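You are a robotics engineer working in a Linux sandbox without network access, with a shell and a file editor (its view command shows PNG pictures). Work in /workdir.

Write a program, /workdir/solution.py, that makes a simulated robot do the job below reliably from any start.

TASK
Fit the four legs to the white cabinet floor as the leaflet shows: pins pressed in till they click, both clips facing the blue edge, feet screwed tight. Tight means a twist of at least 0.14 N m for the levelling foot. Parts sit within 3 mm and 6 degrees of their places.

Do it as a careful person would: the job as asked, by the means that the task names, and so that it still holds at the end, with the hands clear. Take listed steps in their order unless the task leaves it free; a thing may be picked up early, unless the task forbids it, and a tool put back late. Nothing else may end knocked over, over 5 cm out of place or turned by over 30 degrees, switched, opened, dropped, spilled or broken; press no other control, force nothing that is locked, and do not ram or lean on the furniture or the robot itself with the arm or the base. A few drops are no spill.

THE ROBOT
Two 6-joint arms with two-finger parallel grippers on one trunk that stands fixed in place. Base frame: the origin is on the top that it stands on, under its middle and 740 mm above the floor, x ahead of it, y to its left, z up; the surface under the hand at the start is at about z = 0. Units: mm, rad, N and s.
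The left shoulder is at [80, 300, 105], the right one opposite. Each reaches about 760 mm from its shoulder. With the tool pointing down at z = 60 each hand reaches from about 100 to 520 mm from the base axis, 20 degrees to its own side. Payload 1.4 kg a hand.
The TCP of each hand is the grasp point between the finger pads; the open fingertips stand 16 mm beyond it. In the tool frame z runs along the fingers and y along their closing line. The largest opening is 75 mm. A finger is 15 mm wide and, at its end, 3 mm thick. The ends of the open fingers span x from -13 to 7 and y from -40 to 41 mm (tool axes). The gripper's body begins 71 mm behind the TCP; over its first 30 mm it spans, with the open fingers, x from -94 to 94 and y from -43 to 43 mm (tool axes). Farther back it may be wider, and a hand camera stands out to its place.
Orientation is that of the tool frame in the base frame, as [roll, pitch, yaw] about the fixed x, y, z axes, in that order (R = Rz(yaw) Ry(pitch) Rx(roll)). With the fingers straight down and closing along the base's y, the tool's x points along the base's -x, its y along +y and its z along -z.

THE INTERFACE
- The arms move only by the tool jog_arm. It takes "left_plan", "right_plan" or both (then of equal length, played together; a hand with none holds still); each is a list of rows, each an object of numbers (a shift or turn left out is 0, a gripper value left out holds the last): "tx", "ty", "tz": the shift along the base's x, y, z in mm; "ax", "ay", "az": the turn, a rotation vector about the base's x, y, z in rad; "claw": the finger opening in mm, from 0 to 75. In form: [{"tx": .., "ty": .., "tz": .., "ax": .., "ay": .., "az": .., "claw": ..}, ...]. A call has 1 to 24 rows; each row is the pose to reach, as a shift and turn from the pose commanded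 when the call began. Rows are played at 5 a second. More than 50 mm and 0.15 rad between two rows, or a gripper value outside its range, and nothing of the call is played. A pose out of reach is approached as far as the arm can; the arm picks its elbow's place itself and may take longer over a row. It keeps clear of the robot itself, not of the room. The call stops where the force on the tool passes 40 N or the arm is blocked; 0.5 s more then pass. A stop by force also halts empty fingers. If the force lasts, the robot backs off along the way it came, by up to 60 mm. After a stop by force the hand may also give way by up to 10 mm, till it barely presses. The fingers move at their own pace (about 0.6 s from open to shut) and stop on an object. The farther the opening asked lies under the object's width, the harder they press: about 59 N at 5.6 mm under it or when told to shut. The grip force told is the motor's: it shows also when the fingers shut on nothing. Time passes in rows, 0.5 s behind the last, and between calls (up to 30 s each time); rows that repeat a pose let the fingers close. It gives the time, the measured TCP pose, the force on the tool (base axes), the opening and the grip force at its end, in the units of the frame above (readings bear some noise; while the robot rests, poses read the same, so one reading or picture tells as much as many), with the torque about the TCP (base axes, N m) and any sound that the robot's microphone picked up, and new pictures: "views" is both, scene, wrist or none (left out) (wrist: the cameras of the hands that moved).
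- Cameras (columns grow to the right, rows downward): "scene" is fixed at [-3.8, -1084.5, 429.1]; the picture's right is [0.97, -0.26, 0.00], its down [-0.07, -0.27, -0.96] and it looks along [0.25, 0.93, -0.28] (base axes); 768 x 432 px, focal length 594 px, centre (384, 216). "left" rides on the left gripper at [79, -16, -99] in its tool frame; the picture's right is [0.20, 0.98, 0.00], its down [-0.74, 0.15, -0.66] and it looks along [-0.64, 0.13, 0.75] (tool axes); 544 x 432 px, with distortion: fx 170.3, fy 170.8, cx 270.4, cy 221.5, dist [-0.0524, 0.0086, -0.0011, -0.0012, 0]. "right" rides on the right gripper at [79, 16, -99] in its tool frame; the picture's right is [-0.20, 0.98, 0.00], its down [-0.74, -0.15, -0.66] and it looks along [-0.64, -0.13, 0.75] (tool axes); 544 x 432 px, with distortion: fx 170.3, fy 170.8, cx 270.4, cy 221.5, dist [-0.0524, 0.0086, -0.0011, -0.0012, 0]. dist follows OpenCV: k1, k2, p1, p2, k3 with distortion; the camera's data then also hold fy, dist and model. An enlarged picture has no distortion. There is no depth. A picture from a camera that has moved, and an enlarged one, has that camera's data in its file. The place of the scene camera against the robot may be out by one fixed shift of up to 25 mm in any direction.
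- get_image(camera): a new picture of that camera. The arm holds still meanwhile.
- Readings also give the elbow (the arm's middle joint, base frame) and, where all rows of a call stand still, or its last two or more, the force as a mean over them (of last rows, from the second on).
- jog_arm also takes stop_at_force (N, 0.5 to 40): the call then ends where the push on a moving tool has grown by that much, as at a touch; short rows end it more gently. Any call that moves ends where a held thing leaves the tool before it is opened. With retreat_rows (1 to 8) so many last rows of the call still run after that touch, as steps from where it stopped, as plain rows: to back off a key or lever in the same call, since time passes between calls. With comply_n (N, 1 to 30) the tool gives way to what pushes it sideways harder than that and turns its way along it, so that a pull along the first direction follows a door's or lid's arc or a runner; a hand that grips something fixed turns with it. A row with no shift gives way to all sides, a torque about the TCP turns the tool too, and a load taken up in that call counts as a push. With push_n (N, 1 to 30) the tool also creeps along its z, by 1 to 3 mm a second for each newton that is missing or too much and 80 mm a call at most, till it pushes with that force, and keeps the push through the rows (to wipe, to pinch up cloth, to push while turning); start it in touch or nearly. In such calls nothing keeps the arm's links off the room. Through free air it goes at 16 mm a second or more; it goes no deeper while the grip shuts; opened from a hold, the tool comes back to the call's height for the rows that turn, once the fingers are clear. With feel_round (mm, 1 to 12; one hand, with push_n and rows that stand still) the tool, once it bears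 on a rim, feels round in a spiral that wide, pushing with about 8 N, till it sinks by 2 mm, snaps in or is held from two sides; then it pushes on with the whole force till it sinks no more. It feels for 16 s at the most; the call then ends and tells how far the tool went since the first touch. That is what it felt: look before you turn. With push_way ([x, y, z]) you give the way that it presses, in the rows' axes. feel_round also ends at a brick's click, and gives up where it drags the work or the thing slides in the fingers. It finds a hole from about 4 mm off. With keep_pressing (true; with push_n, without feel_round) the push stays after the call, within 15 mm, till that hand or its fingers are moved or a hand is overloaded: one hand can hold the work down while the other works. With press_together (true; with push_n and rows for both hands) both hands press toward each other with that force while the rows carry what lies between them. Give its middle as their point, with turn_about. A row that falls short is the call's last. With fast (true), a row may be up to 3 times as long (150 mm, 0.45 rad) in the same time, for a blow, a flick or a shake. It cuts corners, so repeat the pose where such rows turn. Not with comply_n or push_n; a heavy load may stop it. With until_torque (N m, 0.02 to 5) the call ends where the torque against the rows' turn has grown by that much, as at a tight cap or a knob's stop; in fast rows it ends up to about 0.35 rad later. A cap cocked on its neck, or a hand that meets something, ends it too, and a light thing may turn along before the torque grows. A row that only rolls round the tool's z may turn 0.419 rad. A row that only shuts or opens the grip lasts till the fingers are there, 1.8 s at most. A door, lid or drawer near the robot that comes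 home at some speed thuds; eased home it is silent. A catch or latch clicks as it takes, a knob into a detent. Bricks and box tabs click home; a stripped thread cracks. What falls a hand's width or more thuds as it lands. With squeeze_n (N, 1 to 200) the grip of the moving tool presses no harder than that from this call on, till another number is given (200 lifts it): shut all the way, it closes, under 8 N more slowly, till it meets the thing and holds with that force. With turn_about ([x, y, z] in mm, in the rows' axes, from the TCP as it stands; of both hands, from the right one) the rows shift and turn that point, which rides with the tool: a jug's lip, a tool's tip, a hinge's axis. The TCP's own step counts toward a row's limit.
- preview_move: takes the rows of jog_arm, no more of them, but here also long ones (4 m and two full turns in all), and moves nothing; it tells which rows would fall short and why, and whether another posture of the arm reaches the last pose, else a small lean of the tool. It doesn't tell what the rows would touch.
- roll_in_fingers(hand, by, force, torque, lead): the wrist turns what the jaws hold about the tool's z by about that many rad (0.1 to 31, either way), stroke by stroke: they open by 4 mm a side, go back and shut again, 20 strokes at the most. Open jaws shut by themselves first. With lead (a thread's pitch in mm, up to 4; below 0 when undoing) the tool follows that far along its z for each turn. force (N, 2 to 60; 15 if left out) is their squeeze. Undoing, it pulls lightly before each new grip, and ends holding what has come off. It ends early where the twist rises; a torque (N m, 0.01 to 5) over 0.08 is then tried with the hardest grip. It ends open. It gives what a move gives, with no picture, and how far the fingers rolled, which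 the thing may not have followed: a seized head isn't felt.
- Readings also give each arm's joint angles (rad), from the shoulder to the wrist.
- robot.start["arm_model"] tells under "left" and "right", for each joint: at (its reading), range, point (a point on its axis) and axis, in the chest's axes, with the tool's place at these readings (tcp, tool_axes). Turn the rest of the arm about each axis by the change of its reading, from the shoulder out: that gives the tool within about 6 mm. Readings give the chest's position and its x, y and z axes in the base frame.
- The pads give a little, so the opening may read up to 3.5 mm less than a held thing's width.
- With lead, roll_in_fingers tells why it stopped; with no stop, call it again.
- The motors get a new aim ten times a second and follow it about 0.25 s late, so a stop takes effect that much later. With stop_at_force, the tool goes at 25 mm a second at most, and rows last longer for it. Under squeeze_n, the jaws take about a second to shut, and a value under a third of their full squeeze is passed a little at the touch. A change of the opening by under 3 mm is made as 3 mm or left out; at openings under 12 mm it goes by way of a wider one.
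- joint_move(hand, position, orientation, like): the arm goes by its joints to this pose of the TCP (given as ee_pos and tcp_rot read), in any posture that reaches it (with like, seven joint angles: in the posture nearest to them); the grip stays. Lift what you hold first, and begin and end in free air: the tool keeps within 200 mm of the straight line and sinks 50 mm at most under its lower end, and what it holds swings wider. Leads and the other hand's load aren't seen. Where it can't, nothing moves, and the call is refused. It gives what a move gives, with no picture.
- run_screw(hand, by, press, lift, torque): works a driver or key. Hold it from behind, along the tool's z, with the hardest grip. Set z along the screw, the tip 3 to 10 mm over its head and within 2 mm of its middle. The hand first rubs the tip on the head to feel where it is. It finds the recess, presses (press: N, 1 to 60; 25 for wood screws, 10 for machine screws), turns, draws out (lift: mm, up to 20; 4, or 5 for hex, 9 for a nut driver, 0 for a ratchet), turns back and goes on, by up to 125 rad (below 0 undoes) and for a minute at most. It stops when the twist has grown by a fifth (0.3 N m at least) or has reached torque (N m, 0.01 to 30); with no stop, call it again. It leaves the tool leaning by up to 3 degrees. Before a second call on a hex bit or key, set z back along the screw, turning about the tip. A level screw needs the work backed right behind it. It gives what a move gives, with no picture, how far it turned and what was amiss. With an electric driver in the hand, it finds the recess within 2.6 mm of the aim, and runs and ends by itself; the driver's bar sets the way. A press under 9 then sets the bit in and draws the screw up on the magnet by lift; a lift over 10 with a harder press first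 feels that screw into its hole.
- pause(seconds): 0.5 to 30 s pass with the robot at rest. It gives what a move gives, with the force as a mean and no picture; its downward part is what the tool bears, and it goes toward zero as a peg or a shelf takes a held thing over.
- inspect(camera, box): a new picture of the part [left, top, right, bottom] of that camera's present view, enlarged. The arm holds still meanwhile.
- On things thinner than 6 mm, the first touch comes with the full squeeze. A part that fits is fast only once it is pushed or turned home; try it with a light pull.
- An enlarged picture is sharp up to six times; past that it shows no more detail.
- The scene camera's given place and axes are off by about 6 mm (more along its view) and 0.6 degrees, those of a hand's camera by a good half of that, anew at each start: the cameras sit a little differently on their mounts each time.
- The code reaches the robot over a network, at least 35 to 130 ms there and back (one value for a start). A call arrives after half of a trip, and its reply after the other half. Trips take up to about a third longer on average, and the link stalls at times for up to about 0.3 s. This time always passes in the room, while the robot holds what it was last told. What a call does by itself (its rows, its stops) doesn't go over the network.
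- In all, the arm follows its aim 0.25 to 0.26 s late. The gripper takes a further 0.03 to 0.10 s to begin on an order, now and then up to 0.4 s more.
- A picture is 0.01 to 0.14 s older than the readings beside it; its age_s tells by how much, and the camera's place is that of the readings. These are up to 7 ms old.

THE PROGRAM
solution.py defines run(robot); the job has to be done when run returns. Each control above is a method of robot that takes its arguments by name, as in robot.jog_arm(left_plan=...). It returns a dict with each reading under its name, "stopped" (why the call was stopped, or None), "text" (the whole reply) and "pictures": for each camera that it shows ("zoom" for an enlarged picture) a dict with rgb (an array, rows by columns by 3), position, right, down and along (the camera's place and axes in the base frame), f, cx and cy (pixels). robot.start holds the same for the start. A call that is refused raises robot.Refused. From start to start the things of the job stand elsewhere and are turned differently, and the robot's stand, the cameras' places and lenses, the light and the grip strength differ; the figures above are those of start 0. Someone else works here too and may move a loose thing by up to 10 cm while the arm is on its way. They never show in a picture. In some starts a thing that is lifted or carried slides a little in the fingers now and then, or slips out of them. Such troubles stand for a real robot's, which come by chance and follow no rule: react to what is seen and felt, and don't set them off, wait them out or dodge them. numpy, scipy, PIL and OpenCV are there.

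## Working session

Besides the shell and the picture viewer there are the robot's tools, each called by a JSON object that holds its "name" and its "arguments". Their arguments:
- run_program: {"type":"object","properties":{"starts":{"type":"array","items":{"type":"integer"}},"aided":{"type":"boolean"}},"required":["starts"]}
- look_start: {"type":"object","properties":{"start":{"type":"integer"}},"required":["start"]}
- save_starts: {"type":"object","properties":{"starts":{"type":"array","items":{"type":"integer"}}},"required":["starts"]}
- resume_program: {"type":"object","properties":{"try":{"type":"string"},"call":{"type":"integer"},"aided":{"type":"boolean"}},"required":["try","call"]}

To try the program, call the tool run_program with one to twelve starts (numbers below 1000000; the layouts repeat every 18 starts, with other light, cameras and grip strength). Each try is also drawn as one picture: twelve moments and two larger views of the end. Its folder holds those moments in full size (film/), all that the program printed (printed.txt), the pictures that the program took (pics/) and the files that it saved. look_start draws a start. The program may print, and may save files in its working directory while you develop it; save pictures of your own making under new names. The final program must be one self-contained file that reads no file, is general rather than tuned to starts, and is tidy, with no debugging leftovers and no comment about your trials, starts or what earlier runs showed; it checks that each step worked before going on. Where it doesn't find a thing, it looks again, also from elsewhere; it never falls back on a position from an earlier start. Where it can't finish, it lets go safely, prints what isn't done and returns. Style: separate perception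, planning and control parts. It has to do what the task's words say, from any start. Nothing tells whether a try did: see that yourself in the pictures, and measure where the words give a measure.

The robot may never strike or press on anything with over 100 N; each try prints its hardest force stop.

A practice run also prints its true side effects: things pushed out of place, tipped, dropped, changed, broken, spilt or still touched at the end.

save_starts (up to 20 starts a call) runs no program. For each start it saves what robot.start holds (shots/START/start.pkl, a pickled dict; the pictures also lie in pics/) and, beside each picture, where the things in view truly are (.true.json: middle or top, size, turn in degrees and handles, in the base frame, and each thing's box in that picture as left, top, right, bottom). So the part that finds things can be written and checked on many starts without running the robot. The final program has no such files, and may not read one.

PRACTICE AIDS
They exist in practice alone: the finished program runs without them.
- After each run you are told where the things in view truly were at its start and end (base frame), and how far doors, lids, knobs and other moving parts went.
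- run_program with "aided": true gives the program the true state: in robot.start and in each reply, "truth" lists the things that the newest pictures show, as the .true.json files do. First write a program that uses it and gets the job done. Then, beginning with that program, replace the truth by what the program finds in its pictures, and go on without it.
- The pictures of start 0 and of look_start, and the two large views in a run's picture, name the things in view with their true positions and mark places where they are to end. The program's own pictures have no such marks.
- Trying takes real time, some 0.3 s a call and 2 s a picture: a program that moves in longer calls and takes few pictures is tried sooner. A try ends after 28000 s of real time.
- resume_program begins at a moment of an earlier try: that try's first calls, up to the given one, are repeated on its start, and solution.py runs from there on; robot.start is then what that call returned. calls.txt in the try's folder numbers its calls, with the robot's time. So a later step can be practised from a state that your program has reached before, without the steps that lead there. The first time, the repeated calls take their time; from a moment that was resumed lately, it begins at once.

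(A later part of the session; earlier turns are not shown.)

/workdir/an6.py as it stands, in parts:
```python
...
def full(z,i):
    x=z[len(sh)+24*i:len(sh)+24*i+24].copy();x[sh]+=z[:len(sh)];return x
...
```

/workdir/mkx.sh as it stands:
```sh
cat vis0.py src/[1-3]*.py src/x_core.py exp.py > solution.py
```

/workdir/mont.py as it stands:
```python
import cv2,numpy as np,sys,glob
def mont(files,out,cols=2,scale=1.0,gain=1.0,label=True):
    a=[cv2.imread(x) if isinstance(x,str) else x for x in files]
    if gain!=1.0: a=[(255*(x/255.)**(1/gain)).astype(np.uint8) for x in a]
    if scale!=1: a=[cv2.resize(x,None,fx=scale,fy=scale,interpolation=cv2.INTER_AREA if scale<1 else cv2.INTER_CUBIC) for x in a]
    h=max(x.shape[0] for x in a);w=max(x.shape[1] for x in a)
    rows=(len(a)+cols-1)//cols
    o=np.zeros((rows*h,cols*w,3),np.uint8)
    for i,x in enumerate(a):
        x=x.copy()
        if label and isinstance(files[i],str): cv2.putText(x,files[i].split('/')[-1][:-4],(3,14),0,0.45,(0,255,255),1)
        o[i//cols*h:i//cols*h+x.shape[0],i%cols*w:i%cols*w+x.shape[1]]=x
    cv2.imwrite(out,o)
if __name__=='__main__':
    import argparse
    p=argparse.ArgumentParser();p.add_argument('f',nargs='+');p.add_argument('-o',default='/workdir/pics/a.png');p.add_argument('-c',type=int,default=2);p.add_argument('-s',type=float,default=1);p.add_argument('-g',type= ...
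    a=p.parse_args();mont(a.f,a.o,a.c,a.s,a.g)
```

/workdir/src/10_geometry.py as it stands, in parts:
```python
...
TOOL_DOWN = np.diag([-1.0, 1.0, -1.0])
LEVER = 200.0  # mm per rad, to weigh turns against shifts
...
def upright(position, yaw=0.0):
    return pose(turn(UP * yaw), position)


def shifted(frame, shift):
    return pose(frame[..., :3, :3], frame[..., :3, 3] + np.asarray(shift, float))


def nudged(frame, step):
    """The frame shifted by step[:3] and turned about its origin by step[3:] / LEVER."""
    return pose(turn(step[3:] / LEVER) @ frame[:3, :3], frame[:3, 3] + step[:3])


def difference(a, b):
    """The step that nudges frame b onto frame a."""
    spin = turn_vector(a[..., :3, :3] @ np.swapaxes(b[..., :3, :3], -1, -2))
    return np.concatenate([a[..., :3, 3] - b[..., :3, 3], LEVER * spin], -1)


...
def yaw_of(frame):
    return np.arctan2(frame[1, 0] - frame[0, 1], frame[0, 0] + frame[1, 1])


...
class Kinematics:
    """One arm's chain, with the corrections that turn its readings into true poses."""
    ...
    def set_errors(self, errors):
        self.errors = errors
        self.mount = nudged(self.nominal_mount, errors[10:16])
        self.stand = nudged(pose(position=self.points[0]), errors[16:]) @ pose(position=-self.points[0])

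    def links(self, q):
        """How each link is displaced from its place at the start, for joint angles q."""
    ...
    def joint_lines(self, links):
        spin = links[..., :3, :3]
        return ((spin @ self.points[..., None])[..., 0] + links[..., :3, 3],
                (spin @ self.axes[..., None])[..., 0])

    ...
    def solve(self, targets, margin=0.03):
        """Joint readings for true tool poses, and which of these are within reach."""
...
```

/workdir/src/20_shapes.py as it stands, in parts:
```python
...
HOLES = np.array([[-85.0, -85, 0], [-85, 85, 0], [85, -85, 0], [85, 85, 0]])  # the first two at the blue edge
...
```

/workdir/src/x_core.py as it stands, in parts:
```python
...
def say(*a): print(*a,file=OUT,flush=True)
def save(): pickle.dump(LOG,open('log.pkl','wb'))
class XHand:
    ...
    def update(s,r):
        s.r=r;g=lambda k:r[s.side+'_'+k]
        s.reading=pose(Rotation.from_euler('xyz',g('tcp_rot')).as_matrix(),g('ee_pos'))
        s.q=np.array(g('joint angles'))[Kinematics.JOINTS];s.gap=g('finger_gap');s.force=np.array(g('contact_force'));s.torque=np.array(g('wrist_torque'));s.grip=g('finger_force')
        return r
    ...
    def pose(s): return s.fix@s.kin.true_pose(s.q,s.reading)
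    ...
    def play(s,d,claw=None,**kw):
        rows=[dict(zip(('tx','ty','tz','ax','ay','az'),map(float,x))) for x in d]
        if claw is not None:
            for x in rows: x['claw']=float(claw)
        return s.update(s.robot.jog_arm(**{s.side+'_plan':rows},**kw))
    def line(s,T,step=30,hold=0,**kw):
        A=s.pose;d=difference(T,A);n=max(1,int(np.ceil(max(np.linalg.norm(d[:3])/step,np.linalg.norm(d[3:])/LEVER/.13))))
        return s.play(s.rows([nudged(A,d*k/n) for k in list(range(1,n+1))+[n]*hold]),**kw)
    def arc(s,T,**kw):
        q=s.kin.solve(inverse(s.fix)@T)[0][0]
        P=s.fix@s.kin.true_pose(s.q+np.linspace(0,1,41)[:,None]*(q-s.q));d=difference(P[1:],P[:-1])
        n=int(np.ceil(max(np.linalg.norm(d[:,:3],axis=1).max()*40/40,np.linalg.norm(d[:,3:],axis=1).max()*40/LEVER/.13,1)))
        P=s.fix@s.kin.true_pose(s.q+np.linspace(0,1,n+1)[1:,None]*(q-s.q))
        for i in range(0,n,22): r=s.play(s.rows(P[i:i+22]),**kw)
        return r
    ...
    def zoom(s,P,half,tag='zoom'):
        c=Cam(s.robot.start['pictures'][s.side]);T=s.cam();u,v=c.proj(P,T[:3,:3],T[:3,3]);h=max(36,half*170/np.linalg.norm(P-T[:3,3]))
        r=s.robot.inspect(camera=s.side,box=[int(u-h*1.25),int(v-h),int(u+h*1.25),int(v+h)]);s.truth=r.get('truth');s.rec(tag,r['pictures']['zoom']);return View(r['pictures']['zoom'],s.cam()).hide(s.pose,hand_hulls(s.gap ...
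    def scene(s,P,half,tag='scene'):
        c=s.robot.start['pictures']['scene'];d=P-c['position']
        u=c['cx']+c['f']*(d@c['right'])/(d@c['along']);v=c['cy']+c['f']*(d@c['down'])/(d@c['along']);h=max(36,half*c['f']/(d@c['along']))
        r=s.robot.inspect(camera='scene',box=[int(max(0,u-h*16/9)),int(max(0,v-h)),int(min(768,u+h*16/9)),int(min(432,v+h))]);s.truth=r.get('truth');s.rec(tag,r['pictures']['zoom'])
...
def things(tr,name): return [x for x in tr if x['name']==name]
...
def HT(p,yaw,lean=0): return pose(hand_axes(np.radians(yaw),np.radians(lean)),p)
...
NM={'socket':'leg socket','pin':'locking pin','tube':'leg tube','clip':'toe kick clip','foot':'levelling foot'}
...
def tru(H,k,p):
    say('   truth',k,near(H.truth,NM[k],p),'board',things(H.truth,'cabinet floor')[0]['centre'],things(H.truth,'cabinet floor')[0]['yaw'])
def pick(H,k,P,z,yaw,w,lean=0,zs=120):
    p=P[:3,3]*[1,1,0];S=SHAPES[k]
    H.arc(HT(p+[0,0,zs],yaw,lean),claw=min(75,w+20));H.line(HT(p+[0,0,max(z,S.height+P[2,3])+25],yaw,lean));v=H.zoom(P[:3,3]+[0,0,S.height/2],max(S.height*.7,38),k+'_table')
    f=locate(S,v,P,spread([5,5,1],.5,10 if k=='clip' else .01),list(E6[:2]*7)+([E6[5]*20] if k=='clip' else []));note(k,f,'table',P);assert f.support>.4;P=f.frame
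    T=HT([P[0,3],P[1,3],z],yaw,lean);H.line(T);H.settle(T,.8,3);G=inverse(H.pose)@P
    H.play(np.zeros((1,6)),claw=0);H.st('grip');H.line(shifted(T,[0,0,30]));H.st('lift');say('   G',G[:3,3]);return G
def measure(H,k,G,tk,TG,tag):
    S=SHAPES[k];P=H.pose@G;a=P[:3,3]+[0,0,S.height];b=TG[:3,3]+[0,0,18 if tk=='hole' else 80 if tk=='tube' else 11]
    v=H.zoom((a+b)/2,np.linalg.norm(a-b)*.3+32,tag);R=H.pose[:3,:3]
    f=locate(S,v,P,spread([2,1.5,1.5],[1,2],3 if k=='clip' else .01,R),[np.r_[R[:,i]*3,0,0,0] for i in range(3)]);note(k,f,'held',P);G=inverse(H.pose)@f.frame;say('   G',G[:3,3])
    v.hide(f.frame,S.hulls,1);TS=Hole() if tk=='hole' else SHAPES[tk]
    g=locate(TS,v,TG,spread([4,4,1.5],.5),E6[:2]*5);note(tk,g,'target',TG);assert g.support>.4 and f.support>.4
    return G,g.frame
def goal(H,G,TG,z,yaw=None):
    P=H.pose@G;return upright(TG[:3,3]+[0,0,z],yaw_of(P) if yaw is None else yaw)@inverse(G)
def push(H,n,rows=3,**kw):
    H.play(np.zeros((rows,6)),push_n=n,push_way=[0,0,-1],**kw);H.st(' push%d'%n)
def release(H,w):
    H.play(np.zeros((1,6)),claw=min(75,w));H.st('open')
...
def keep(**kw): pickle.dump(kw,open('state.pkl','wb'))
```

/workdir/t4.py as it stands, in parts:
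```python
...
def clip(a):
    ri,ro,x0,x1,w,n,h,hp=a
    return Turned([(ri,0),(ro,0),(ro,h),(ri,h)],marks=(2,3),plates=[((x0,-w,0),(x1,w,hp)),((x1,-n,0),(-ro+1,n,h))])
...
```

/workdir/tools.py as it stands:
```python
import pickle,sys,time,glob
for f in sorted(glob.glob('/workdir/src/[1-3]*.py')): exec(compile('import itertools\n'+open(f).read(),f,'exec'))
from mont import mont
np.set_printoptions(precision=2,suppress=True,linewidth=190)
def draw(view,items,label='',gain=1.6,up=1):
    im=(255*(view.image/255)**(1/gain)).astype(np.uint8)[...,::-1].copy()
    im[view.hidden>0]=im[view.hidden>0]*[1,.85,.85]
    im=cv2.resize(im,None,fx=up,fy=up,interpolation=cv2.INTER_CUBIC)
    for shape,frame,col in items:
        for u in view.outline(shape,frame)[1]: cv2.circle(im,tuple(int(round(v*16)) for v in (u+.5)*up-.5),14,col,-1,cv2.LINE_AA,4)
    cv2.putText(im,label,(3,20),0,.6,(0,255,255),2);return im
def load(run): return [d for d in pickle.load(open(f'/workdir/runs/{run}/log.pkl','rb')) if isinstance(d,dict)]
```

View /workdir/pics/a.png

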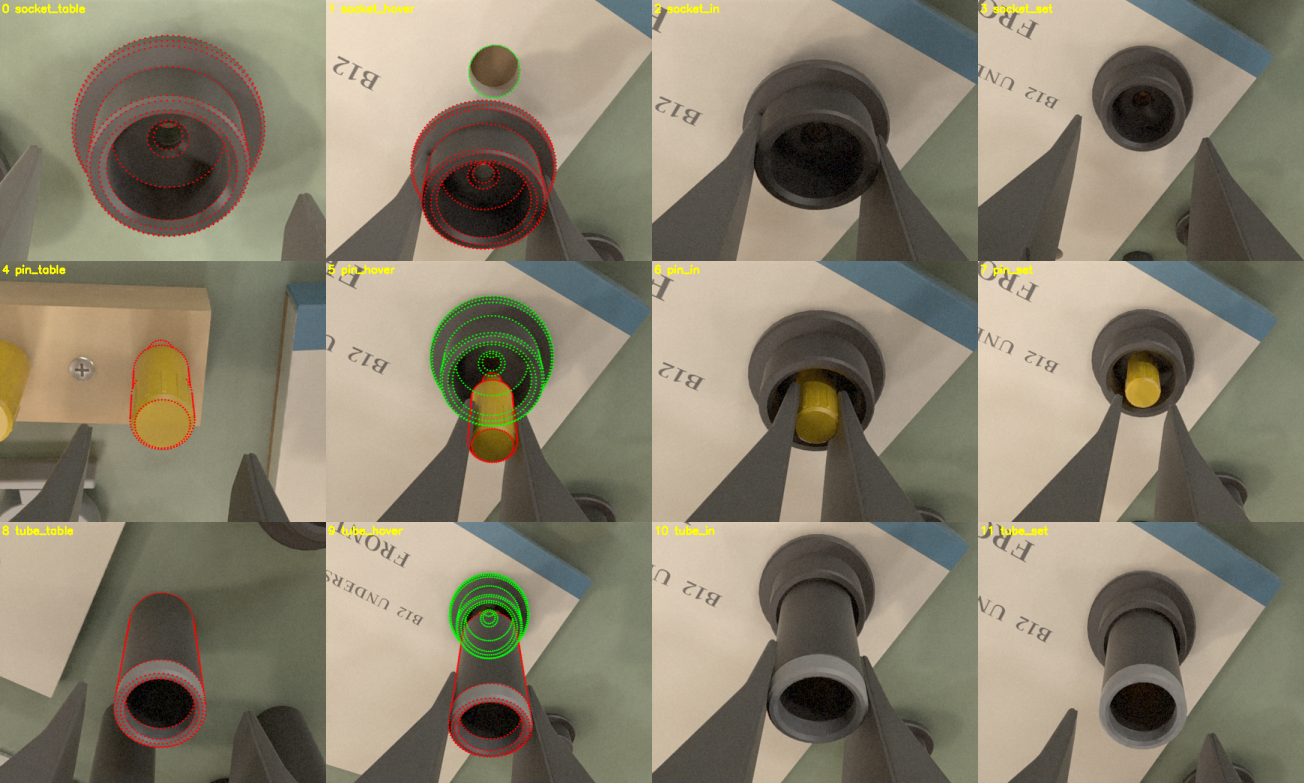

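```bash
cd /workdir
cp exp.py exp_leg.py; cat > exp.py <<'E'
def run(robot):
    H=XHand(robot,'left');rng=np.random.default_rng(1);D=[]
    C=pose(TOOL_DOWN,[400,300,120]) if H.reading[1,3]<400 else H.reading.copy()
    def go(T,n=1,hold=0):
        nonlocal C
        d=difference(T,C);n=max(n,int(np.ceil(max(np.linalg.norm(d[:3])/40,np.linalg.norm(d[3:])/LEVER/.13))))
        rows=[d*k/n/[1,1,1,LEVER,LEVER,LEVER] for k in list(range(1,n+1))+[n]*hold];H.play(rows);C=T
        D.append(dict(C=C,q=H.q,reading=H.reading,W=np.r_[H.force,H.torque],n=n,hold=hold))
    for p,yaw,lean in (((300,360,110),10,0),((420,420,100),20,20),((220,440,100),60,0)):
        T0=HT(p,yaw,lean);go(T0)
        for i in range(36):
            s=rng.choice([1,2,4,8]);x=rng.normal(size=6)*s*[1,1,1,.7,.7,.7]-.25*difference(C,T0)
            go(nudged(C,x),1,rng.choice([0,0,2]))
            if i%9==0: H.update(robot.pause(seconds=1.5));D.append(dict(C=C,q=H.q,reading=H.reading,W=np.r_[H.force,H.torque],n=0,hold=7))
    pickle.dump((D,{k:v for k,v in robot.start.items() if k!='pictures'}),open('fr.pkl','wb'))
E
sh mkx.sh
```

```text
(no output)
```

{"name": "run_program", "arguments": {"starts": [10,28]}}

```text
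start 10: the program ran to its end; ended at 125 s after 123 calls; force stops 0; side effects: none; picture: runs/012_start10/film.png
truly, at the start (base frame, mm): cabinet floor middle [300.0, 365.0, 9.0], turned -86.0 degrees; leg socket middle [100.0, 457.0, 18.0], turned -73.0 degrees; leg tube middle [370.0, 541.0, 40.0], turned -92.0 degrees; toe kick clip middle [264.0, 143.0, 7.0], turned -88.0 degrees; leg socket middle [118.0, 608.0, 18.0], turned -86.0 degrees; leg tube middle [385.0, 632.0, 40.0], turned -101.0 degrees; toe kick clip middle [259.0, 52.0, 7.0], turned -93.0 degrees; leg socket middle [205.0, 565.0, 18.0], turned -105.0 degrees; leg tube middle [429.0, 556.0, 40.0], turned -71.0 degrees; leg socket middle [283.0, 557.0, 18.0], turned -81.0 degrees; leg tube middle [445.0, 639.0, 40.0], turned -89.0 degrees; locking pin middle [195.0, 184.0, 27.0], turned -90.0 degrees; levelling foot middle [342.0, 160.0, 19.0], turned -101.0 degrees; locking pin middle [195.0, 138.0, 27.0], turned -90.0 degrees; levelling foot middle [351.0, 65.0, 19.0], turned -102.0 degrees; locking pin middle [195.0, 92.0, 27.0], turned -90.0 degrees
truly, at the end (base frame, mm): cabinet floor middle [300.0, 365.0, 9.0], turned -86.0 degrees; leg socket middle [100.0, 457.0, 18.0], turned -73.0 degrees; leg tube middle [370.0, 541.0, 40.0], turned -92.0 degrees; toe kick clip middle [264.0, 143.0, 7.0], turned -88.0 degrees; leg socket middle [118.0, 608.0, 18.0], turned -86.0 degrees; leg tube middle [385.0, 632.0, 40.0], turned -101.0 degrees; toe kick clip middle [259.0, 52.0, 7.0], turned -93.0 degrees; leg socket middle [205.0, 565.0, 18.0], turned -105.0 degrees; leg tube middle [429.0, 556.0, 40.0], turned -71.0 degrees; leg socket middle [283.0, 557.0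, 18.0], turned -81.0 degrees; leg tube middle [445.0, 639.0, 40.0], turned -89.0 degrees; locking pin middle [195.0, 184.0, 27.0], turned -90.0 degrees; levelling foot middle [342.0, 160.0, 19.0], turned -101.0 degrees; locking pin middle [195.0, 138.0, 27.0], turned -90.0 degrees; levelling foot middle [351.0, 65.0, 19.0], turned -102.0 degrees; locking pin middle [195.0, 92.0, 27.0], turned -90.0 degrees

start 28: the program ran to its end; ended at 135 s after 123 calls; force stops 0; side effects: none; picture: runs/012_start28/film.png
truly, at the start (base frame, mm): cabinet floor middle [300.0, 365.0, 9.0], turned -86.0 degrees; leg socket middle [100.0, 457.0, 18.0], turned -73.0 degrees; leg tube middle [370.0, 541.0, 40.0], turned -92.0 degrees; toe kick clip middle [264.0, 143.0, 7.0], turned -88.0 degrees; leg socket middle [118.0, 608.0, 18.0], turned -86.0 degrees; leg tube middle [385.0, 632.0, 40.0], turned -101.0 degrees; toe kick clip middle [259.0, 52.0, 7.0], turned -93.0 degrees; leg socket middle [205.0, 565.0, 18.0], turned -105.0 degrees; leg tube middle [429.0, 556.0, 40.0], turned -71.0 degrees; leg socket middle [283.0, 557.0, 18.0], turned -81.0 degrees; leg tube middle [445.0, 639.0, 40.0], turned -89.0 degrees; locking pin middle [195.0, 184.0, 27.0], turned -90.0 degrees; levelling foot middle [342.0, 160.0, 19.0], turned -101.0 degrees; locking pin middle [195.0, 138.0, 27.0], turned -90.0 degrees; levelling foot middle [351.0, 65.0, 19.0], turned -102.0 degrees; locking pin middle [195.0, 92.0, 27.0], turned -90.0 degrees
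truly, at the end (base frame, mm): cabinet floor middle [300.0, 365.0, 9.0], turned -86.0 degrees; leg socket middle [100.0, 457.0, 18.0], turned -73.0 degrees; leg tube middle [370.0, 541.0, 40.0], turned -92.0 degrees; toe kick clip middle [264.0, 143.0, 7.0], turned -88.0 degrees; leg socket middle [118.0, 608.0, 18.0], turned -86.0 degrees; leg tube middle [385.0, 632.0, 40.0], turned -101.0 degrees; leg socket middle [205.0, 565.0, 18.0], turned -105.0 degrees; leg tube middle [429.0, 556.0, 40.0], turned -71.0 degrees; leg socket middle [283.0, 557.0, 18.0], turned -81.0 degrees; leg tube middle [445.0, 639.0, 40.0], turned -89.0 degrees; locking pin middle [195.0, 184.0, 27.0], turned -90.0 degrees; levelling foot middle [342.0, 160.0, 19.0], turned -101.0 degrees; locking pin middle [195.0, 138.0, 27.0], turned -90.0 degrees; levelling foot middle [351.0, 65.0, 19.0], turned -102.0 degrees; locking pin middle [195.0, 92.0, 27.0], turned -90.0 degrees; levelling foot middle [420.0, 157.0, 19.0], turned -118.0 degrees
```

```bash
cd /workdir; cat > plot.py <<'E'
import cv2,numpy as np
def scat(x,y,t='',c=None,w=320,h=260,line=False):
    im=np.full((h,w,3),255,np.uint8);x=np.asarray(x,float);y=np.asarray(y,float)
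    X=(x-x.min())/(np.ptp(x)+1e-9)*(w-20)+10;Y=h-30-(y-y.min())/(np.ptp(y)+1e-9)*(h-55)
    if y.min()<0<y.max(): y0=int(h-30+y.min()/np.ptp(y)*(h-55));cv2.line(im,(0,y0),(w,y0),(200,200,200))
    if x.min()<0<x.max(): x0=int(-x.min()/np.ptp(x)*(w-20)+10);cv2.line(im,(x0,0),(x0,h),(200,200,200))
    cols=[(200,0,0),(0,140,0),(0,0,220),(0,150,200),(150,0,150)]
    for i in range(len(x)):
        cv2.circle(im,(int(X[i]),int(Y[i])),2,cols[0 if c is None else int(c[i])%5],-1)
        if line and i: cv2.line(im,(int(X[i-1]),int(Y[i-1])),(int(X[i]),int(Y[i])),(180,180,180))
    cv2.putText(im,f'{t} y[{y.min():.2f},{y.max():.2f}]',(3,14),0,.45,(0,0,0));cv2.putText(im,f'x[{x.min():.2f},{x.max():.2f}]',(3,h-6),0,.45,(0,0,0));cv2.rectangle(im,(0,0),(w-1,h-1),(0,0,0));return im
E
cat > an7.py <<'E'
from tools import *
from plot import scat
ims=[]
for run in ('012_start10','012_start28'):
    D,st=pickle.load(open(f'runs/{run}/fr.pkl','rb'));K=Kinematics(st,'left');K.set_errors(np.zeros(22))
    C=np.array([d['C'] for d in D]);R=np.array([d['reading'] for d in D]);W=np.array([d['W'] for d in D])
    qc=K.solve(C)[0];q=K.solve(R)[0];qr=np.array([d['q'] for d in D]);print('q from pose - q read',np.degrees((q-qr).mean(0)),np.degrees((q-qr).std(0)))
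    Lk=K.links(q);p,a=K.joint_lines(Lk);J=np.concatenate([np.cross(a,R[:,None,:3,3]-p)/1000,a],-1);tau=-(J@W[...,None])[...,0]
    e=np.degrees(qc-q);dq=np.degrees(np.diff(qr,axis=0,prepend=qr[:1]));g=np.arange(len(D))//41
    ok=np.abs(dq).max(1)<8
    print('pause creep',dq[[d['n']==0 for d in D]].std(0))
    ims+=[scat(dq[ok,j],e[ok,j],f'J{j} e vs dq',g[ok]) for j in range(6)]+[scat(e[ok,j],tau[ok,j],f'J{j} tau vs e',g[ok]) for j in range(6)]
mont(ims,'pics/a.png',6,1)
E
python an7.py
```

```text
q from pose - q read [ 0.01 -0.01  0.04 -0.02  0.01  0.  ] [0.04 0.05 0.06 0.05 0.05 0.05]
pause creep [0.05 0.03 0.04 0.06 0.07 0.05]
q from pose - q read [ 0.02 -0.01  0.03 -0.02  0.    0.01] [0.04 0.05 0.06 0.06 0.05 0.06]
pause creep [0.03 0.   0.07 0.03 0.06 0.02]
```

View /workdir/pics/a.png

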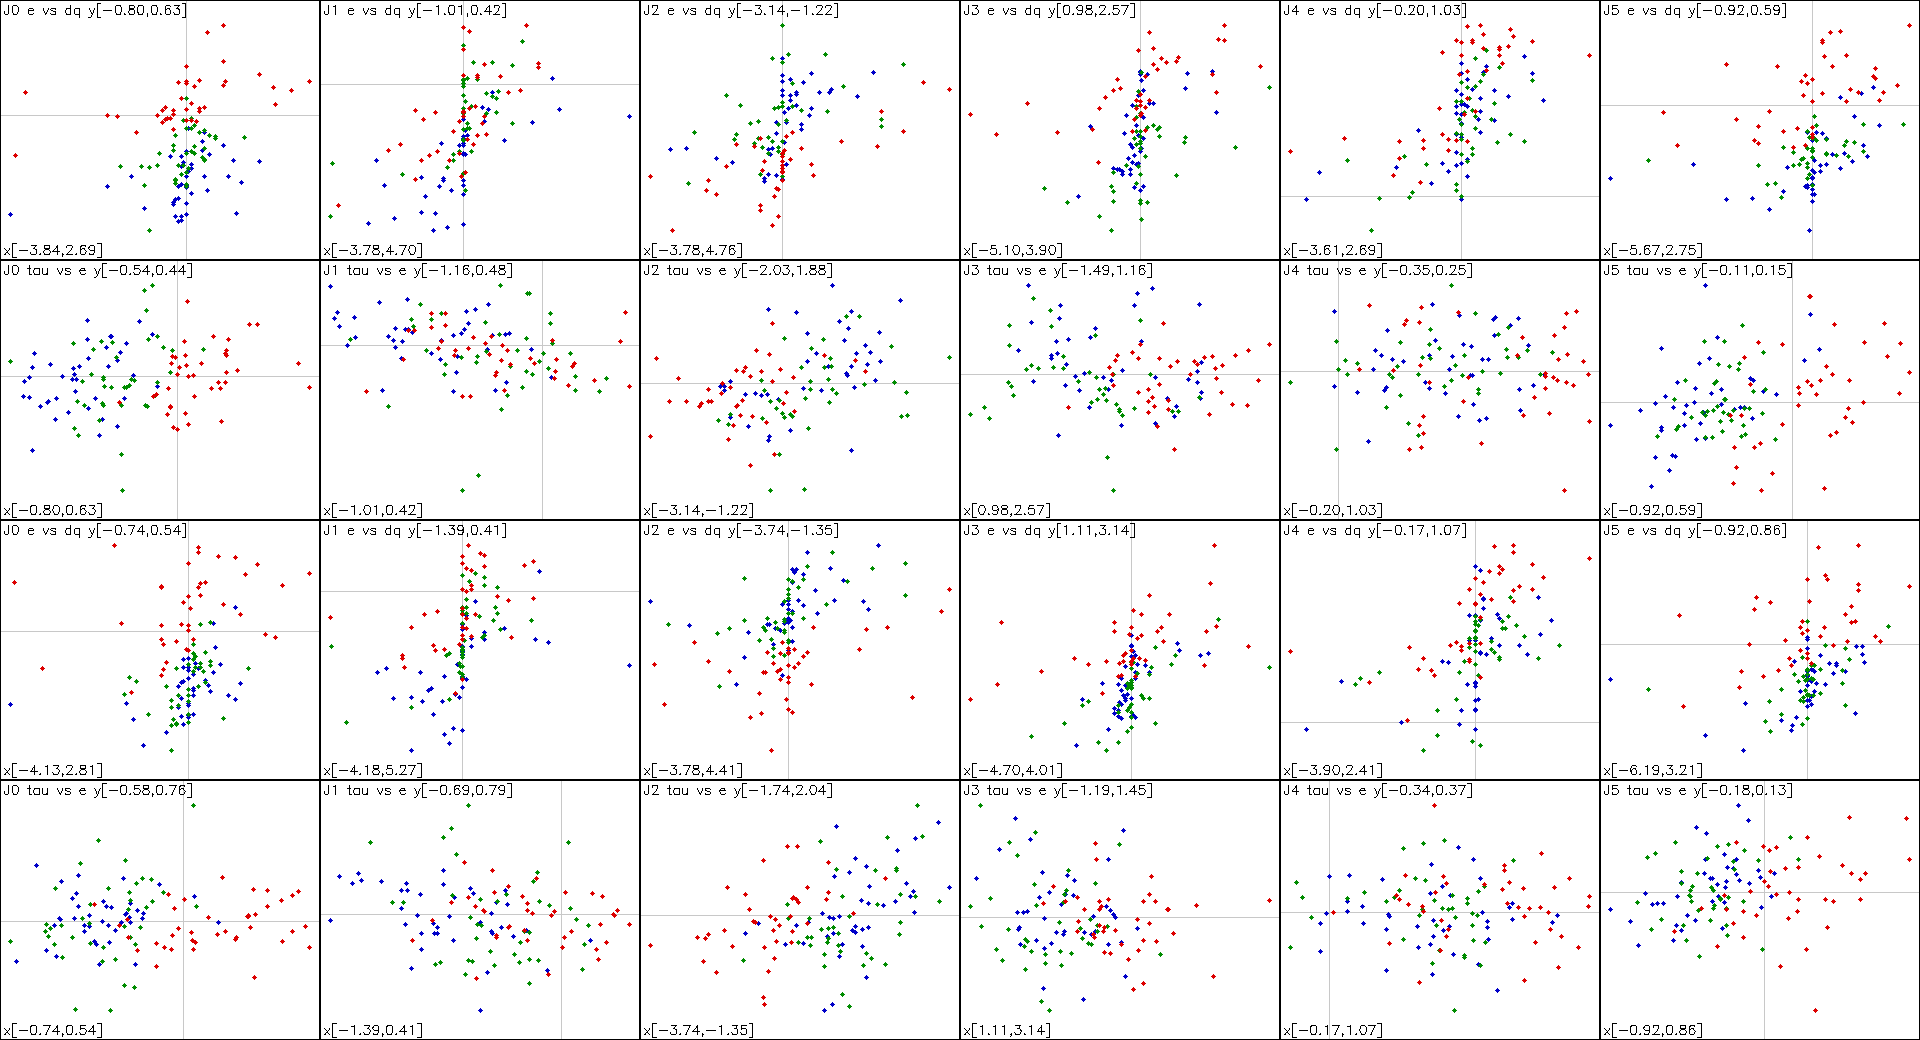

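```bash
cd /workdir; cat > an7.py <<'E'
from tools import *
from plot import scat
ims=[]
for run in ('012_start10',):
    D,st=pickle.load(open(f'runs/{run}/fr.pkl','rb'));K=Kinematics(st,'left');K.set_errors(np.zeros(22))
    print(st['left_ee_pos'],st['left_tcp_rot'])
    C=np.array([d['C'] for d in D]);R=np.array([d['reading'] for d in D])
    qc=np.degrees(K.solve(C)[0]);q=np.degrees(K.solve(R)[0]);qr=np.degrees([d['q'] for d in D])
    for g in range(3):
        s=slice(41*g,41*g+41)
        ims+=[scat(qc[s,j]-qc[s,j].mean(),(qc-q)[s,j],f'J{j} e vs qc',[d['hold']>0 for d in D[s]],line=True,h=330) for j in range(6)]
    for i in range(1,22): print(D[i]['hold'],qc[i]-qc[i-1],q[i]-q[i-1],difference(R[i],C[i]))
mont(ims,'pics/a.png',6,1)
E
python an7.py
```

```text
[398.9, 296.3, 108.9] [-3.134, -0.012, -3.139]
0 [ 0.21  0.5   0.07 -0.48  0.39 -0.01] [ 0.08 -0.05  0.38 -0.64  0.39  0.08] [-1.74 -3.76 -9.49 -1.94  2.51  1.18]
7 [0. 0. 0. 0. 0. 0.] [ 0.06  0.06 -0.02 -0.04 -0.05 -0.17] [-1.44 -3.96 -9.69 -2.13  2.47  0.38]
0 [-0.04 -0.26  0.05 -0.16  0.05 -0.05] [-0.11 -0.04 -0.03 -0.17 -0.01  0.01] [ -1.06  -3.78 -10.3   -2.44   2.87   0.81]
0 [-0.12  0.06 -0.1   0.09 -0.28 -0.06] [ 0.01 -0.03  0.03 -0.   -0.    0.01] [ -1.27  -3.65 -10.48  -1.47   2.91   0.6 ]
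0 [-0.35  0.34  0.16 -0.4  -0.42 -0.39] [-0.13  0.08  0.17 -0.34 -0.35 -0.13] [-1.35 -4.65 -9.4  -1.07  2.29  0.74]
0 [-1.48  2.1  -1.22  0.82  0.19 -0.91] [-1.7   2.01 -0.45  0.17  0.08 -1.06] [ -2.5   -4.31 -12.25  -1.48   2.28   0.98]
0 [ 1.   -1.55  1.05 -0.39 -0.08  0.63] [ 0.93 -0.8   0.37 -0.15  0.06  0.3 ] [ -0.63  -2.78 -12.65  -1.27   3.43   0.03]
0 [-0.25 -2.67  2.23 -0.53 -0.11  0.7 ] [-0.18 -2.72  2.15 -0.23 -0.18  0.73] [ -1.26  -3.4  -11.83  -1.68   3.98  -0.1 ]
2 [ 0.44  0.56 -0.89  0.6   0.01 -0.01] [ 0.46  0.08 -0.36  0.28 -0.    0.18] [ -2.24  -3.93 -12.15  -1.46   3.09   0.48]
2 [ 1.29  0.17  0.05 -0.01  0.15  0.38] [ 1.24 -0.08  0.16 -0.08 -0.    0.21] [ -2.53  -4.03 -11.61  -1.77   2.29   0.07]
2 [ 0.1  -0.44  0.08 -0.41  0.18  0.3 ] [-0.04  0.09 -0.21  0.   -0.01  0.07] [ -2.92  -3.89 -12.3   -2.89   4.34  -0.25]
7 [0. 0. 0. 0. 0. 0.] [ 0.06 -0.09  0.08 -0.1  -0.   -0.06] [ -2.82  -4.09 -12.3   -2.82   3.95  -0.65]
0 [ 0.01  0.33 -0.55  0.52  0.07 -0.01] [-0.13  0.09 -0.24  0.1  -0.   -0.02] [ -2.49  -3.63 -12.8   -2.79   2.65  -0.19]
2 [ 0.58 -2.65  0.94 -0.85 -0.33 -1.27] [ 0.6  -2.55  0.47 -0.43 -0.09 -0.84] [ -1.81  -3.16 -11.28  -2.06   3.     1.22]
0 [ 0.04  1.24 -0.81  0.42  0.28  0.9 ] [ 0.11  0.76 -0.35  0.09  0.1   0.63] [ -2.47  -3.91 -11.38  -2.36   1.69   0.01]
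0 [-1.22  0.66 -1.28  1.41 -1.84 -0.84] [-0.91  0.77 -1.39  1.4  -1.46 -0.74] [ -1.7   -4.12 -11.39  -1.11   1.98  -0.68]
2 [ 0.06  0.55 -0.28  0.15  0.44  0.51] [-0.11  0.54 -0.4   0.02  0.07  0.29] [ -0.61  -4.09 -10.95  -2.16   0.77  -0.86]
0 [ 1.76 -2.82 -0.03  1.96 -0.05  2.09] [ 1.6  -2.28 -0.28  2.27  0.01  2.  ] [ -0.45  -3.   -11.84  -2.35   2.92  -0.64]
2 [-0.62  3.32 -2.17  0.29 -0.67 -2.25] [-0.33  2.79 -1.83 -0.03 -0.38 -1.71] [ -0.75  -3.92 -11.32  -1.     1.43   0.28]
0 [ 0.17  0.83  0.57 -0.88  0.73  0.39] [ 0.11  1.04  0.15 -0.23  0.34  0.11] [ -1.61  -4.79 -10.07  -2.61   2.59  -0.46]
0 [-0.22  0.13  0.46 -0.54  0.27  0.07] [-0.18  0.06  0.15 -0.39  0.22  0.1 ] [-0.85 -5.   -8.6  -2.65  1.76 -0.45]
```

View /workdir/pics/a.png

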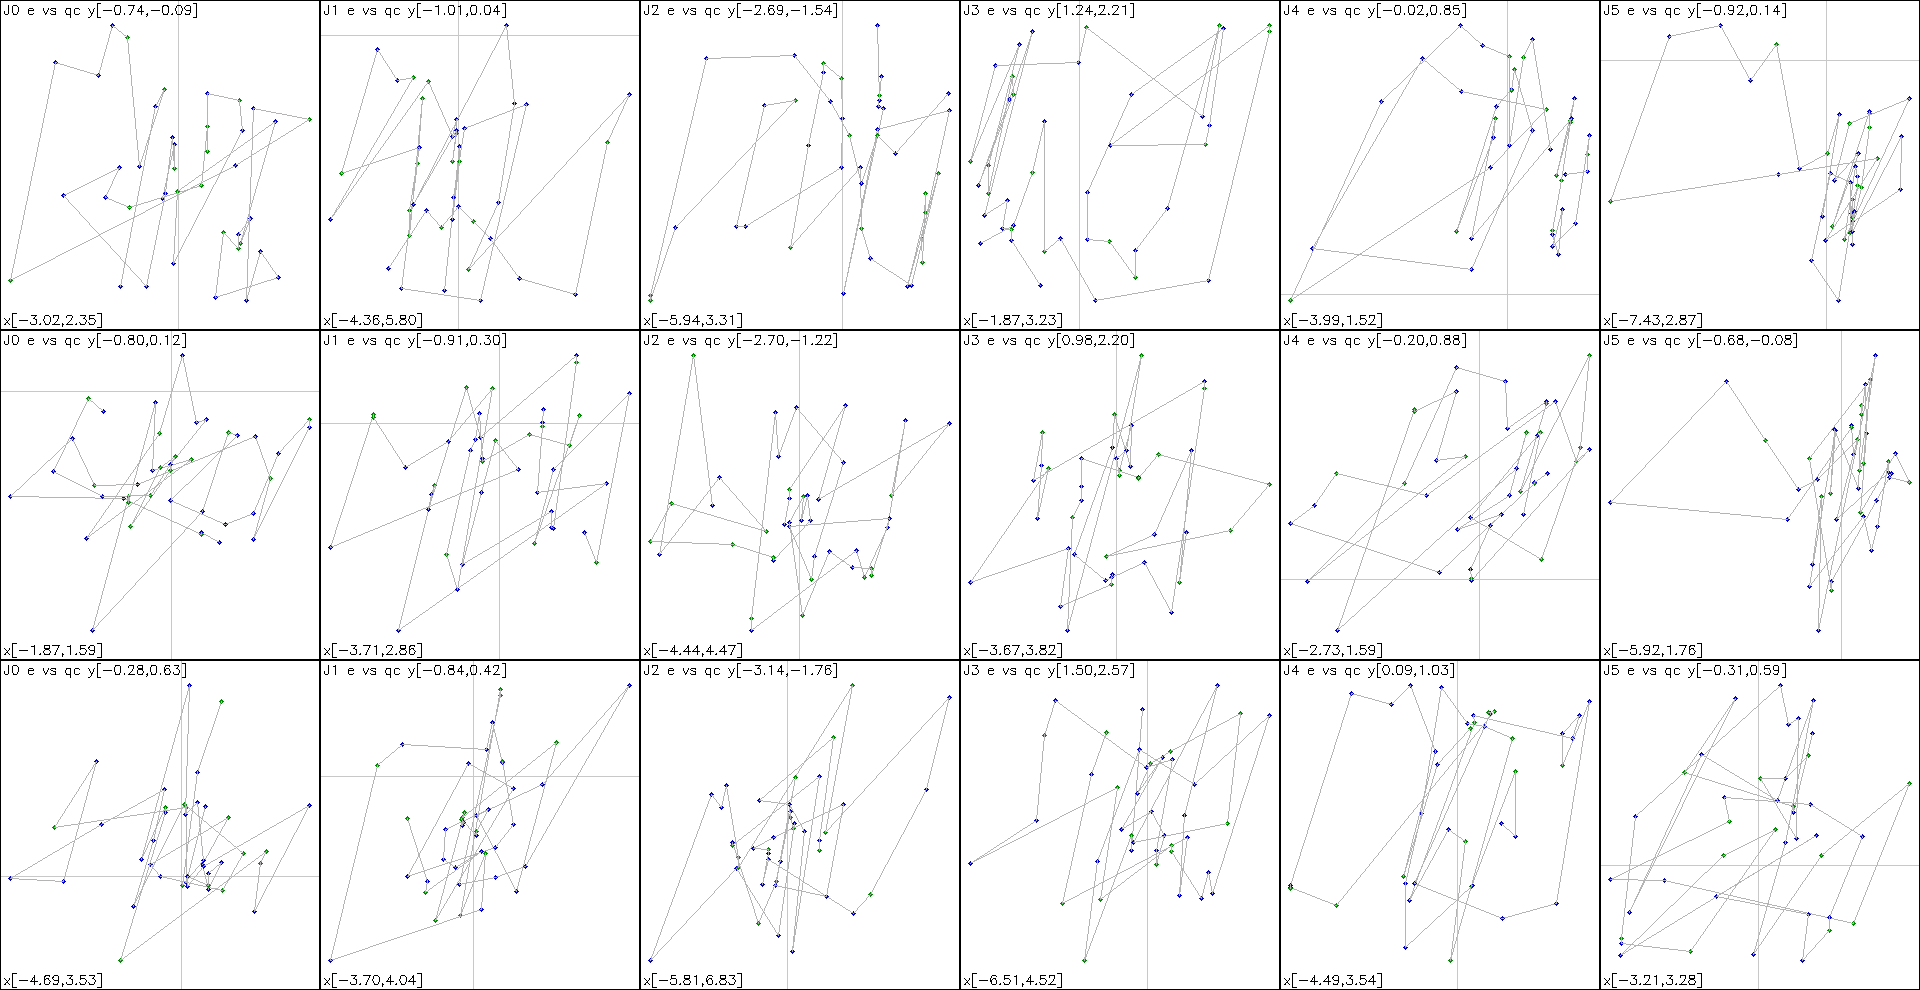

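```bash
cd /workdir; cat > an7.py <<'E'
from tools import *
from scipy.optimize import minimize
data=[]
for run in ('012_start10','012_start28'):
    D,st=pickle.load(open(f'runs/{run}/fr.pkl','rb'));K=Kinematics(st,'left');K.set_errors(np.zeros(22))
    C=np.array([d['C'] for d in D]);R=np.array([d['reading'] for d in D])
    qc=np.degrees(K.solve(C)[0]);q=np.degrees(K.solve(R)[0]);qr=np.degrees([d['q'] for d in D])
    p,a=K.joint_lines(K.links(np.radians(q)));J=np.cross(a,R[:,None,:3,3]-p)*np.pi/180
    data.append((np.diff(qc,axis=0),np.diff(q,axis=0),np.diff(qr,axis=0),J[1:],np.array([d['n'] for d in D[1:]]),np.array([d['hold'] for d in D[1:]])))
def sim(b,soft,mode,dc,dq):
    s=np.zeros(6);out=[]
    for c,m in zip(dc,dq):
        t=s+c;new=np.clip(t,-b,b) if not soft else np.sign(c)*b+(s-np.sign(c)*b)*np.exp(-np.abs(c)/(soft*b+1e-9))
        out.append(t-new)
        s=np.clip(new+mode*(t-new-m),-b,b)
    return np.array(out)
for dc,dq,dr,J,n,hold in data:
    ok=(np.abs(dc).max(1)<9)&(n>0)
    def rep(t,pred): e=((pred-dq)[...,None]*J).sum(1)[ok];print(t,(pred-dq)[ok].std(0),'xyz',e.std(0),'max xy',np.sort(np.hypot(e[:,0],e[:,1]))[-3:])
    rep('none',dc)
    for soft in (0,1.,1.5):
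      for mode in (0,.5,1):
        bs=np.arange(.05,.6,.025);E=np.array([(sim(np.full(6,b),soft,mode,dc,dq)-dq)[ok].std(0) for b in bs]);b=bs[E.argmin(0)]
        rep(f'soft{soft} mode{mode} {b}',sim(b,soft,mode,dc,dq))
E
python an7.py
```

```text
none [0.21 0.37 0.4  0.33 0.3  0.24] xyz [1.03 1.14 1.48] max xy [3.29 3.65 4.  ]
soft0 mode0 [0.13 0.28 0.25 0.25 0.28 0.15] [0.16 0.2  0.27 0.21 0.18 0.16] xyz [0.88 0.81 0.9 ] max xy [2.39 3.43 3.53]
soft0 mode0.5 [0.13 0.3  0.28 0.28 0.28 0.18] [0.15 0.19 0.26 0.19 0.16 0.15] xyz [0.86 0.76 0.86] max xy [2.71 2.86 3.53]
soft0 mode1 [0.15 0.33 0.28 0.33 0.3  0.2 ] [0.16 0.19 0.27 0.19 0.16 0.16] xyz [0.92 0.89 0.94] max xy [2.7  3.04 3.53]
soft1.0 mode0 [0.13 0.28 0.25 0.25 0.28 0.15] [0.15 0.2  0.27 0.21 0.18 0.16] xyz [0.86 0.78 0.86] max xy [2.16 3.42 3.6 ]
soft1.0 mode0.5 [0.15 0.33 0.3  0.3  0.3  0.18] [0.14 0.18 0.25 0.19 0.15 0.15] xyz [0.83 0.74 0.84] max xy [2.35 2.86 3.7 ]
soft1.0 mode1 [0.15 0.35 0.28 0.35 0.33 0.2 ] [0.15 0.19 0.27 0.19 0.15 0.16] xyz [0.93 0.88 0.95] max xy [2.55 2.9  3.76]
soft1.5 mode0 [0.15 0.3  0.28 0.28 0.3  0.18] [0.15 0.2  0.27 0.2  0.16 0.16] xyz [0.84 0.73 0.89] max xy [2.27 3.39 3.4 ]
soft1.5 mode0.5 [0.15 0.35 0.33 0.3  0.33 0.18] [0.14 0.18 0.25 0.19 0.14 0.15] xyz [0.8  0.71 0.83] max xy [2.5  2.84 3.39]
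soft1.5 mode1 [0.15 0.38 0.43 0.38 0.35 0.2 ] [0.15 0.18 0.26 0.18 0.14 0.15] xyz [0.87 0.84 0.97] max xy [2.78 2.82 3.45]
none [0.2  0.38 0.41 0.35 0.28 0.28] xyz [1.03 1.2  1.44] max xy [3.22 3.38 3.88]
soft0 mode0 [0.1  0.28 0.25 0.28 0.23 0.18] [0.16 0.23 0.28 0.2  0.17 0.19] xyz [1.07 0.99 0.99] max xy [3.03 3.06 3.17]
soft0 mode0.5 [0.15 0.3  0.3  0.28 0.25 0.2 ] [0.16 0.23 0.26 0.2  0.16 0.2 ] xyz [0.94 0.94 0.95] max xy [2.76 2.77 2.8 ]
soft0 mode1 [0.13 0.33 0.3  0.25 0.28 0.23] [0.18 0.24 0.26 0.21 0.16 0.22] xyz [0.88 0.98 1.  ] max xy [2.65 2.65 3.16]
soft1.0 mode0 [0.13 0.28 0.28 0.28 0.23 0.18] [0.16 0.23 0.28 0.2  0.17 0.18] xyz [1.01 0.97 0.95] max xy [2.87 3.13 3.33]
soft1.0 mode0.5 [0.15 0.33 0.3  0.3  0.25 0.23] [0.16 0.23 0.25 0.19 0.15 0.19] xyz [0.9 0.9 0.9] max xy [2.62 2.78 2.98]
soft1.0 mode1 [0.13 0.38 0.3  0.25 0.3  0.23] [0.18 0.24 0.26 0.21 0.15 0.21] xyz [0.87 0.96 0.99] max xy [2.6  2.69 3.06]
soft1.5 mode0 [0.13 0.28 0.28 0.3  0.25 0.2 ] [0.15 0.23 0.28 0.19 0.16 0.18] xyz [1.   0.91 0.93] max xy [2.94 3.25 3.51]
soft1.5 mode0.5 [0.15 0.35 0.3  0.33 0.28 0.23] [0.15 0.23 0.26 0.19 0.15 0.19] xyz [0.9  0.85 0.87] max xy [2.73 2.74 3.07]
soft1.5 mode1 [0.15 0.38 0.35 0.28 0.33 0.25] [0.18 0.24 0.26 0.21 0.15 0.21] xyz [0.88 0.91 0.97] max xy [2.65 2.9  3.19]
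```

```bash
cd /workdir
tail -3 runs/011_start10/calls.txt | cut -c1-200; cat > exp.py <<'E'
def run(robot):
    st=pickle.load(open('/workdir/runs/011_start10/state.pkl','rb'));s0=pickle.load(open('/workdir/shots/10/start.pkl','rb'))
    now=robot.start;robot.start=s0;H=XHand(robot,'left');H.kin.set_errors(st['errors']);B=st['B'];tr=st['tr'];H.update(robot.pause(seconds=.5))
    try:
        HO=B@pose(position=HOLES[1]);h=HO[:3,3];yaw=20;TU=shifted(HO,[1,1,23])
        def P(k,i):
            t=things(tr,NM[k])[i];F=upright([*t['centre'][:2],t['foot_top_z'][0]],np.radians(t['yaw']+90));return shifted(F,F[:3,0]*3) if k=='clip' else F
        def fit(k,G,tk,TG,zc,y=yaw,ky=None,beyond=0):
            H.line(shifted(H.pose,[0,0,150-H.pose[2,3]]))
            H.arc(HT([h[0],h[1],max(150,zc+TG[2,3]+G[2,3]+12)],y));T=goal(H,G,TG,zc+12,ky);H.line(shifted(T,-beyond*T[:3,0]));G,TG=measure(H,k,G,tk,TG,k+'_hover')
            for z in (9,6,3,0,-3,-5,-7):
                H.line(goal(H,G,TG,zc+z,ky));H.st('down');say('     part at',(H.pose@G)[:3,3]-TG[:3,3])
            return G,TG
        def leave(k,w,z):
            release(H,w);H.line(shifted(H.pose,[0,0,z-H.pose[2,3]]));H.st('up');H.zoom(h+[0,0,65],60,k+'_set');tru(H,k,h)
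        G=pick(H,'clip',P('clip',0),19,0,41);G,TG=fit('clip',G,'tube',TU,80,0,yaw_of(B))
        for z in (60,40,25,19,14):
            H.line(goal(H,G,TG,z,yaw_of(B)),step=8);H.st('down');say('     part at',(H.pose@G)[:3,3]-TG[:3,3])
        H.zoom(h+[0,0,55],60,'clip_in');tru(H,'clip',h)
        for n in (10,20): push(H,n);say('     part at',(H.pose@G)[:3,3]-TG[:3,3])
        push(H,1,7);leave('clip',55,135)
        G=pick(H,'foot',P('foot',0),38,-20,50);G,TG=fit('foot',G,'tube',TU,80,beyond=20)
        push(H,6,5);say('     part at',(H.pose@G)[:3,3]-TG[:3,3]);H.zoom(h+[0,0,110],50,'foot_in');tru(H,'foot',h);H.scene(h+[0,0,80],70)
        keep(G=G,TG=TG)
        for i in range(4):
            r=H.update(robot.roll_in_fingers(hand='left',by=6.3,force=15,torque=.2,lead=3));H.st('roll');say(r['text'][:300]);H.zoom(h+[0,0,110],50,'foot_roll');tru(H,'foot',h);tru(H,'tube',h);tru(H,'clip',h)
        H.scene(h+[0,0,80],70)
    finally: save()
E
sh mkx.sh
```

```text
90 89.5 s jog_arm
91 90.7 s jog_arm
92 90.8 s inspect
```

{"name": "resume_program", "arguments": {"try": "011_start10", "call": 92, "aided": true}}

```text
start 10: the program crashed; ended at 106 s after 14 calls; force stops 0; side effects: leg clip0 is still touched; picture: runs/013_start10/film.png
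truly, at the start (base frame, mm): cabinet floor middle [300.0, 365.0, 9.0], turned -86.0 degrees; leg socket middle [100.0, 457.0, 18.0], turned -73.0 degrees; leg tube middle [370.0, 541.0, 40.0], turned -92.0 degrees; toe kick clip middle [264.0, 143.0, 7.0], turned -88.0 degrees; leg socket middle [118.0, 608.0, 18.0], turned -86.0 degrees; leg tube middle [385.0, 632.0, 40.0], turned -101.0 degrees; toe kick clip middle [259.0, 52.0, 7.0], turned -93.0 degrees; leg socket middle [205.0, 565.0, 18.0], turned -105.0 degrees; leg tube middle [429.0, 556.0, 40.0], turned -71.0 degrees; leg socket middle [283.0, 557.0, 18.0], turned -81.0 degrees; leg tube middle [445.0, 639.0, 40.0], turned -89.0 degrees; locking pin middle [195.0, 184.0, 27.0], turned -90.0 degrees; levelling foot middle [342.0, 160.0, 19.0], turned -101.0 degrees; locking pin middle [195.0, 138.0, 27.0], turned -90.0 degrees; levelling foot middle [351.0, 65.0, 19.0], turned -102.0 degrees; locking pin middle [195.0, 92.0, 27.0], turned -90.0 degrees
truly, at the end (base frame, mm): cabinet floor middle [301.0, 366.0, 9.0], turned -86.0 degrees; leg socket middle [100.0, 457.0, 18.0], turned -73.0 degrees; leg tube middle [211.0, 445.0, 63.0], turned -92.0 degrees; toe kick clip middle [202.0, 443.0, 124.0], turned -87.0 degrees; leg socket middle [118.0, 608.0, 18.0], turned -86.0 degrees; leg tube middle [385.0, 632.0, 40.0], turned -101.0 degrees; toe kick clip middle [259.0, 52.0, 7.0], turned -93.0 degrees; leg socket middle [211.0, 445.0, 25.0], turned -142.0 degrees; leg tube middle [429.0, 556.0, 40.0], turned -71.0 degrees; leg socket middle [283.0, 557.0, 18.0], turned -81.0 degrees; leg tube middle [445.0, 639.0, 40.0], turned -89.0 degrees; levelling foot middle [342.0, 160.0, 19.0],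 turned -101.0 degrees; locking pin middle [195.0, 138.0, 27.0], turned -90.0 degrees; levelling foot middle [351.0, 65.0, 19.0], turned -102.0 degrees; locking pin middle [195.0, 92.0, 27.0], turned -90.0 degrees; levelling foot middle [420.0, 157.0, 19.0], turned -118.0 degrees
Traceback (most recent call last):
  File "solution.py", line 682, in run
    G=pick(H,'clip',P('clip',0),19,0,41);G,TG=fit('clip',G,'tube',TU,80,0,yaw_of(B))
                                              ~~~^^^^^^^^^^^^^^^^^^^^^^^^^^^^^^^^^^^
  File "solution.py", line 676, in fit
    H.arc(HT([h[0],h[1],max(150,zc+TG[2,3]+G[2,3]+12)],y));T=goal(H,G,TG,zc+12,ky);H.line(shifted(T,-beyond*T[:3,0]));G,TG=measure(H,k,G,tk,TG,k+'_hover')
                                                                                                                           ~~~~~~~^^^^^^^^^^^^^^^^^^^^^^^^
  File "solution.py", line 656, in measure
    g=locate(TS,v,TG,spread([4,4,1.5],.5),E6[:2]*5);note(tk,g,'target',TG);assert g.support>.4 and f.support>.4
                                                                                  ^^^^^^^^^^^^^^^^^^^^^^^^^^^^^
AssertionError
```

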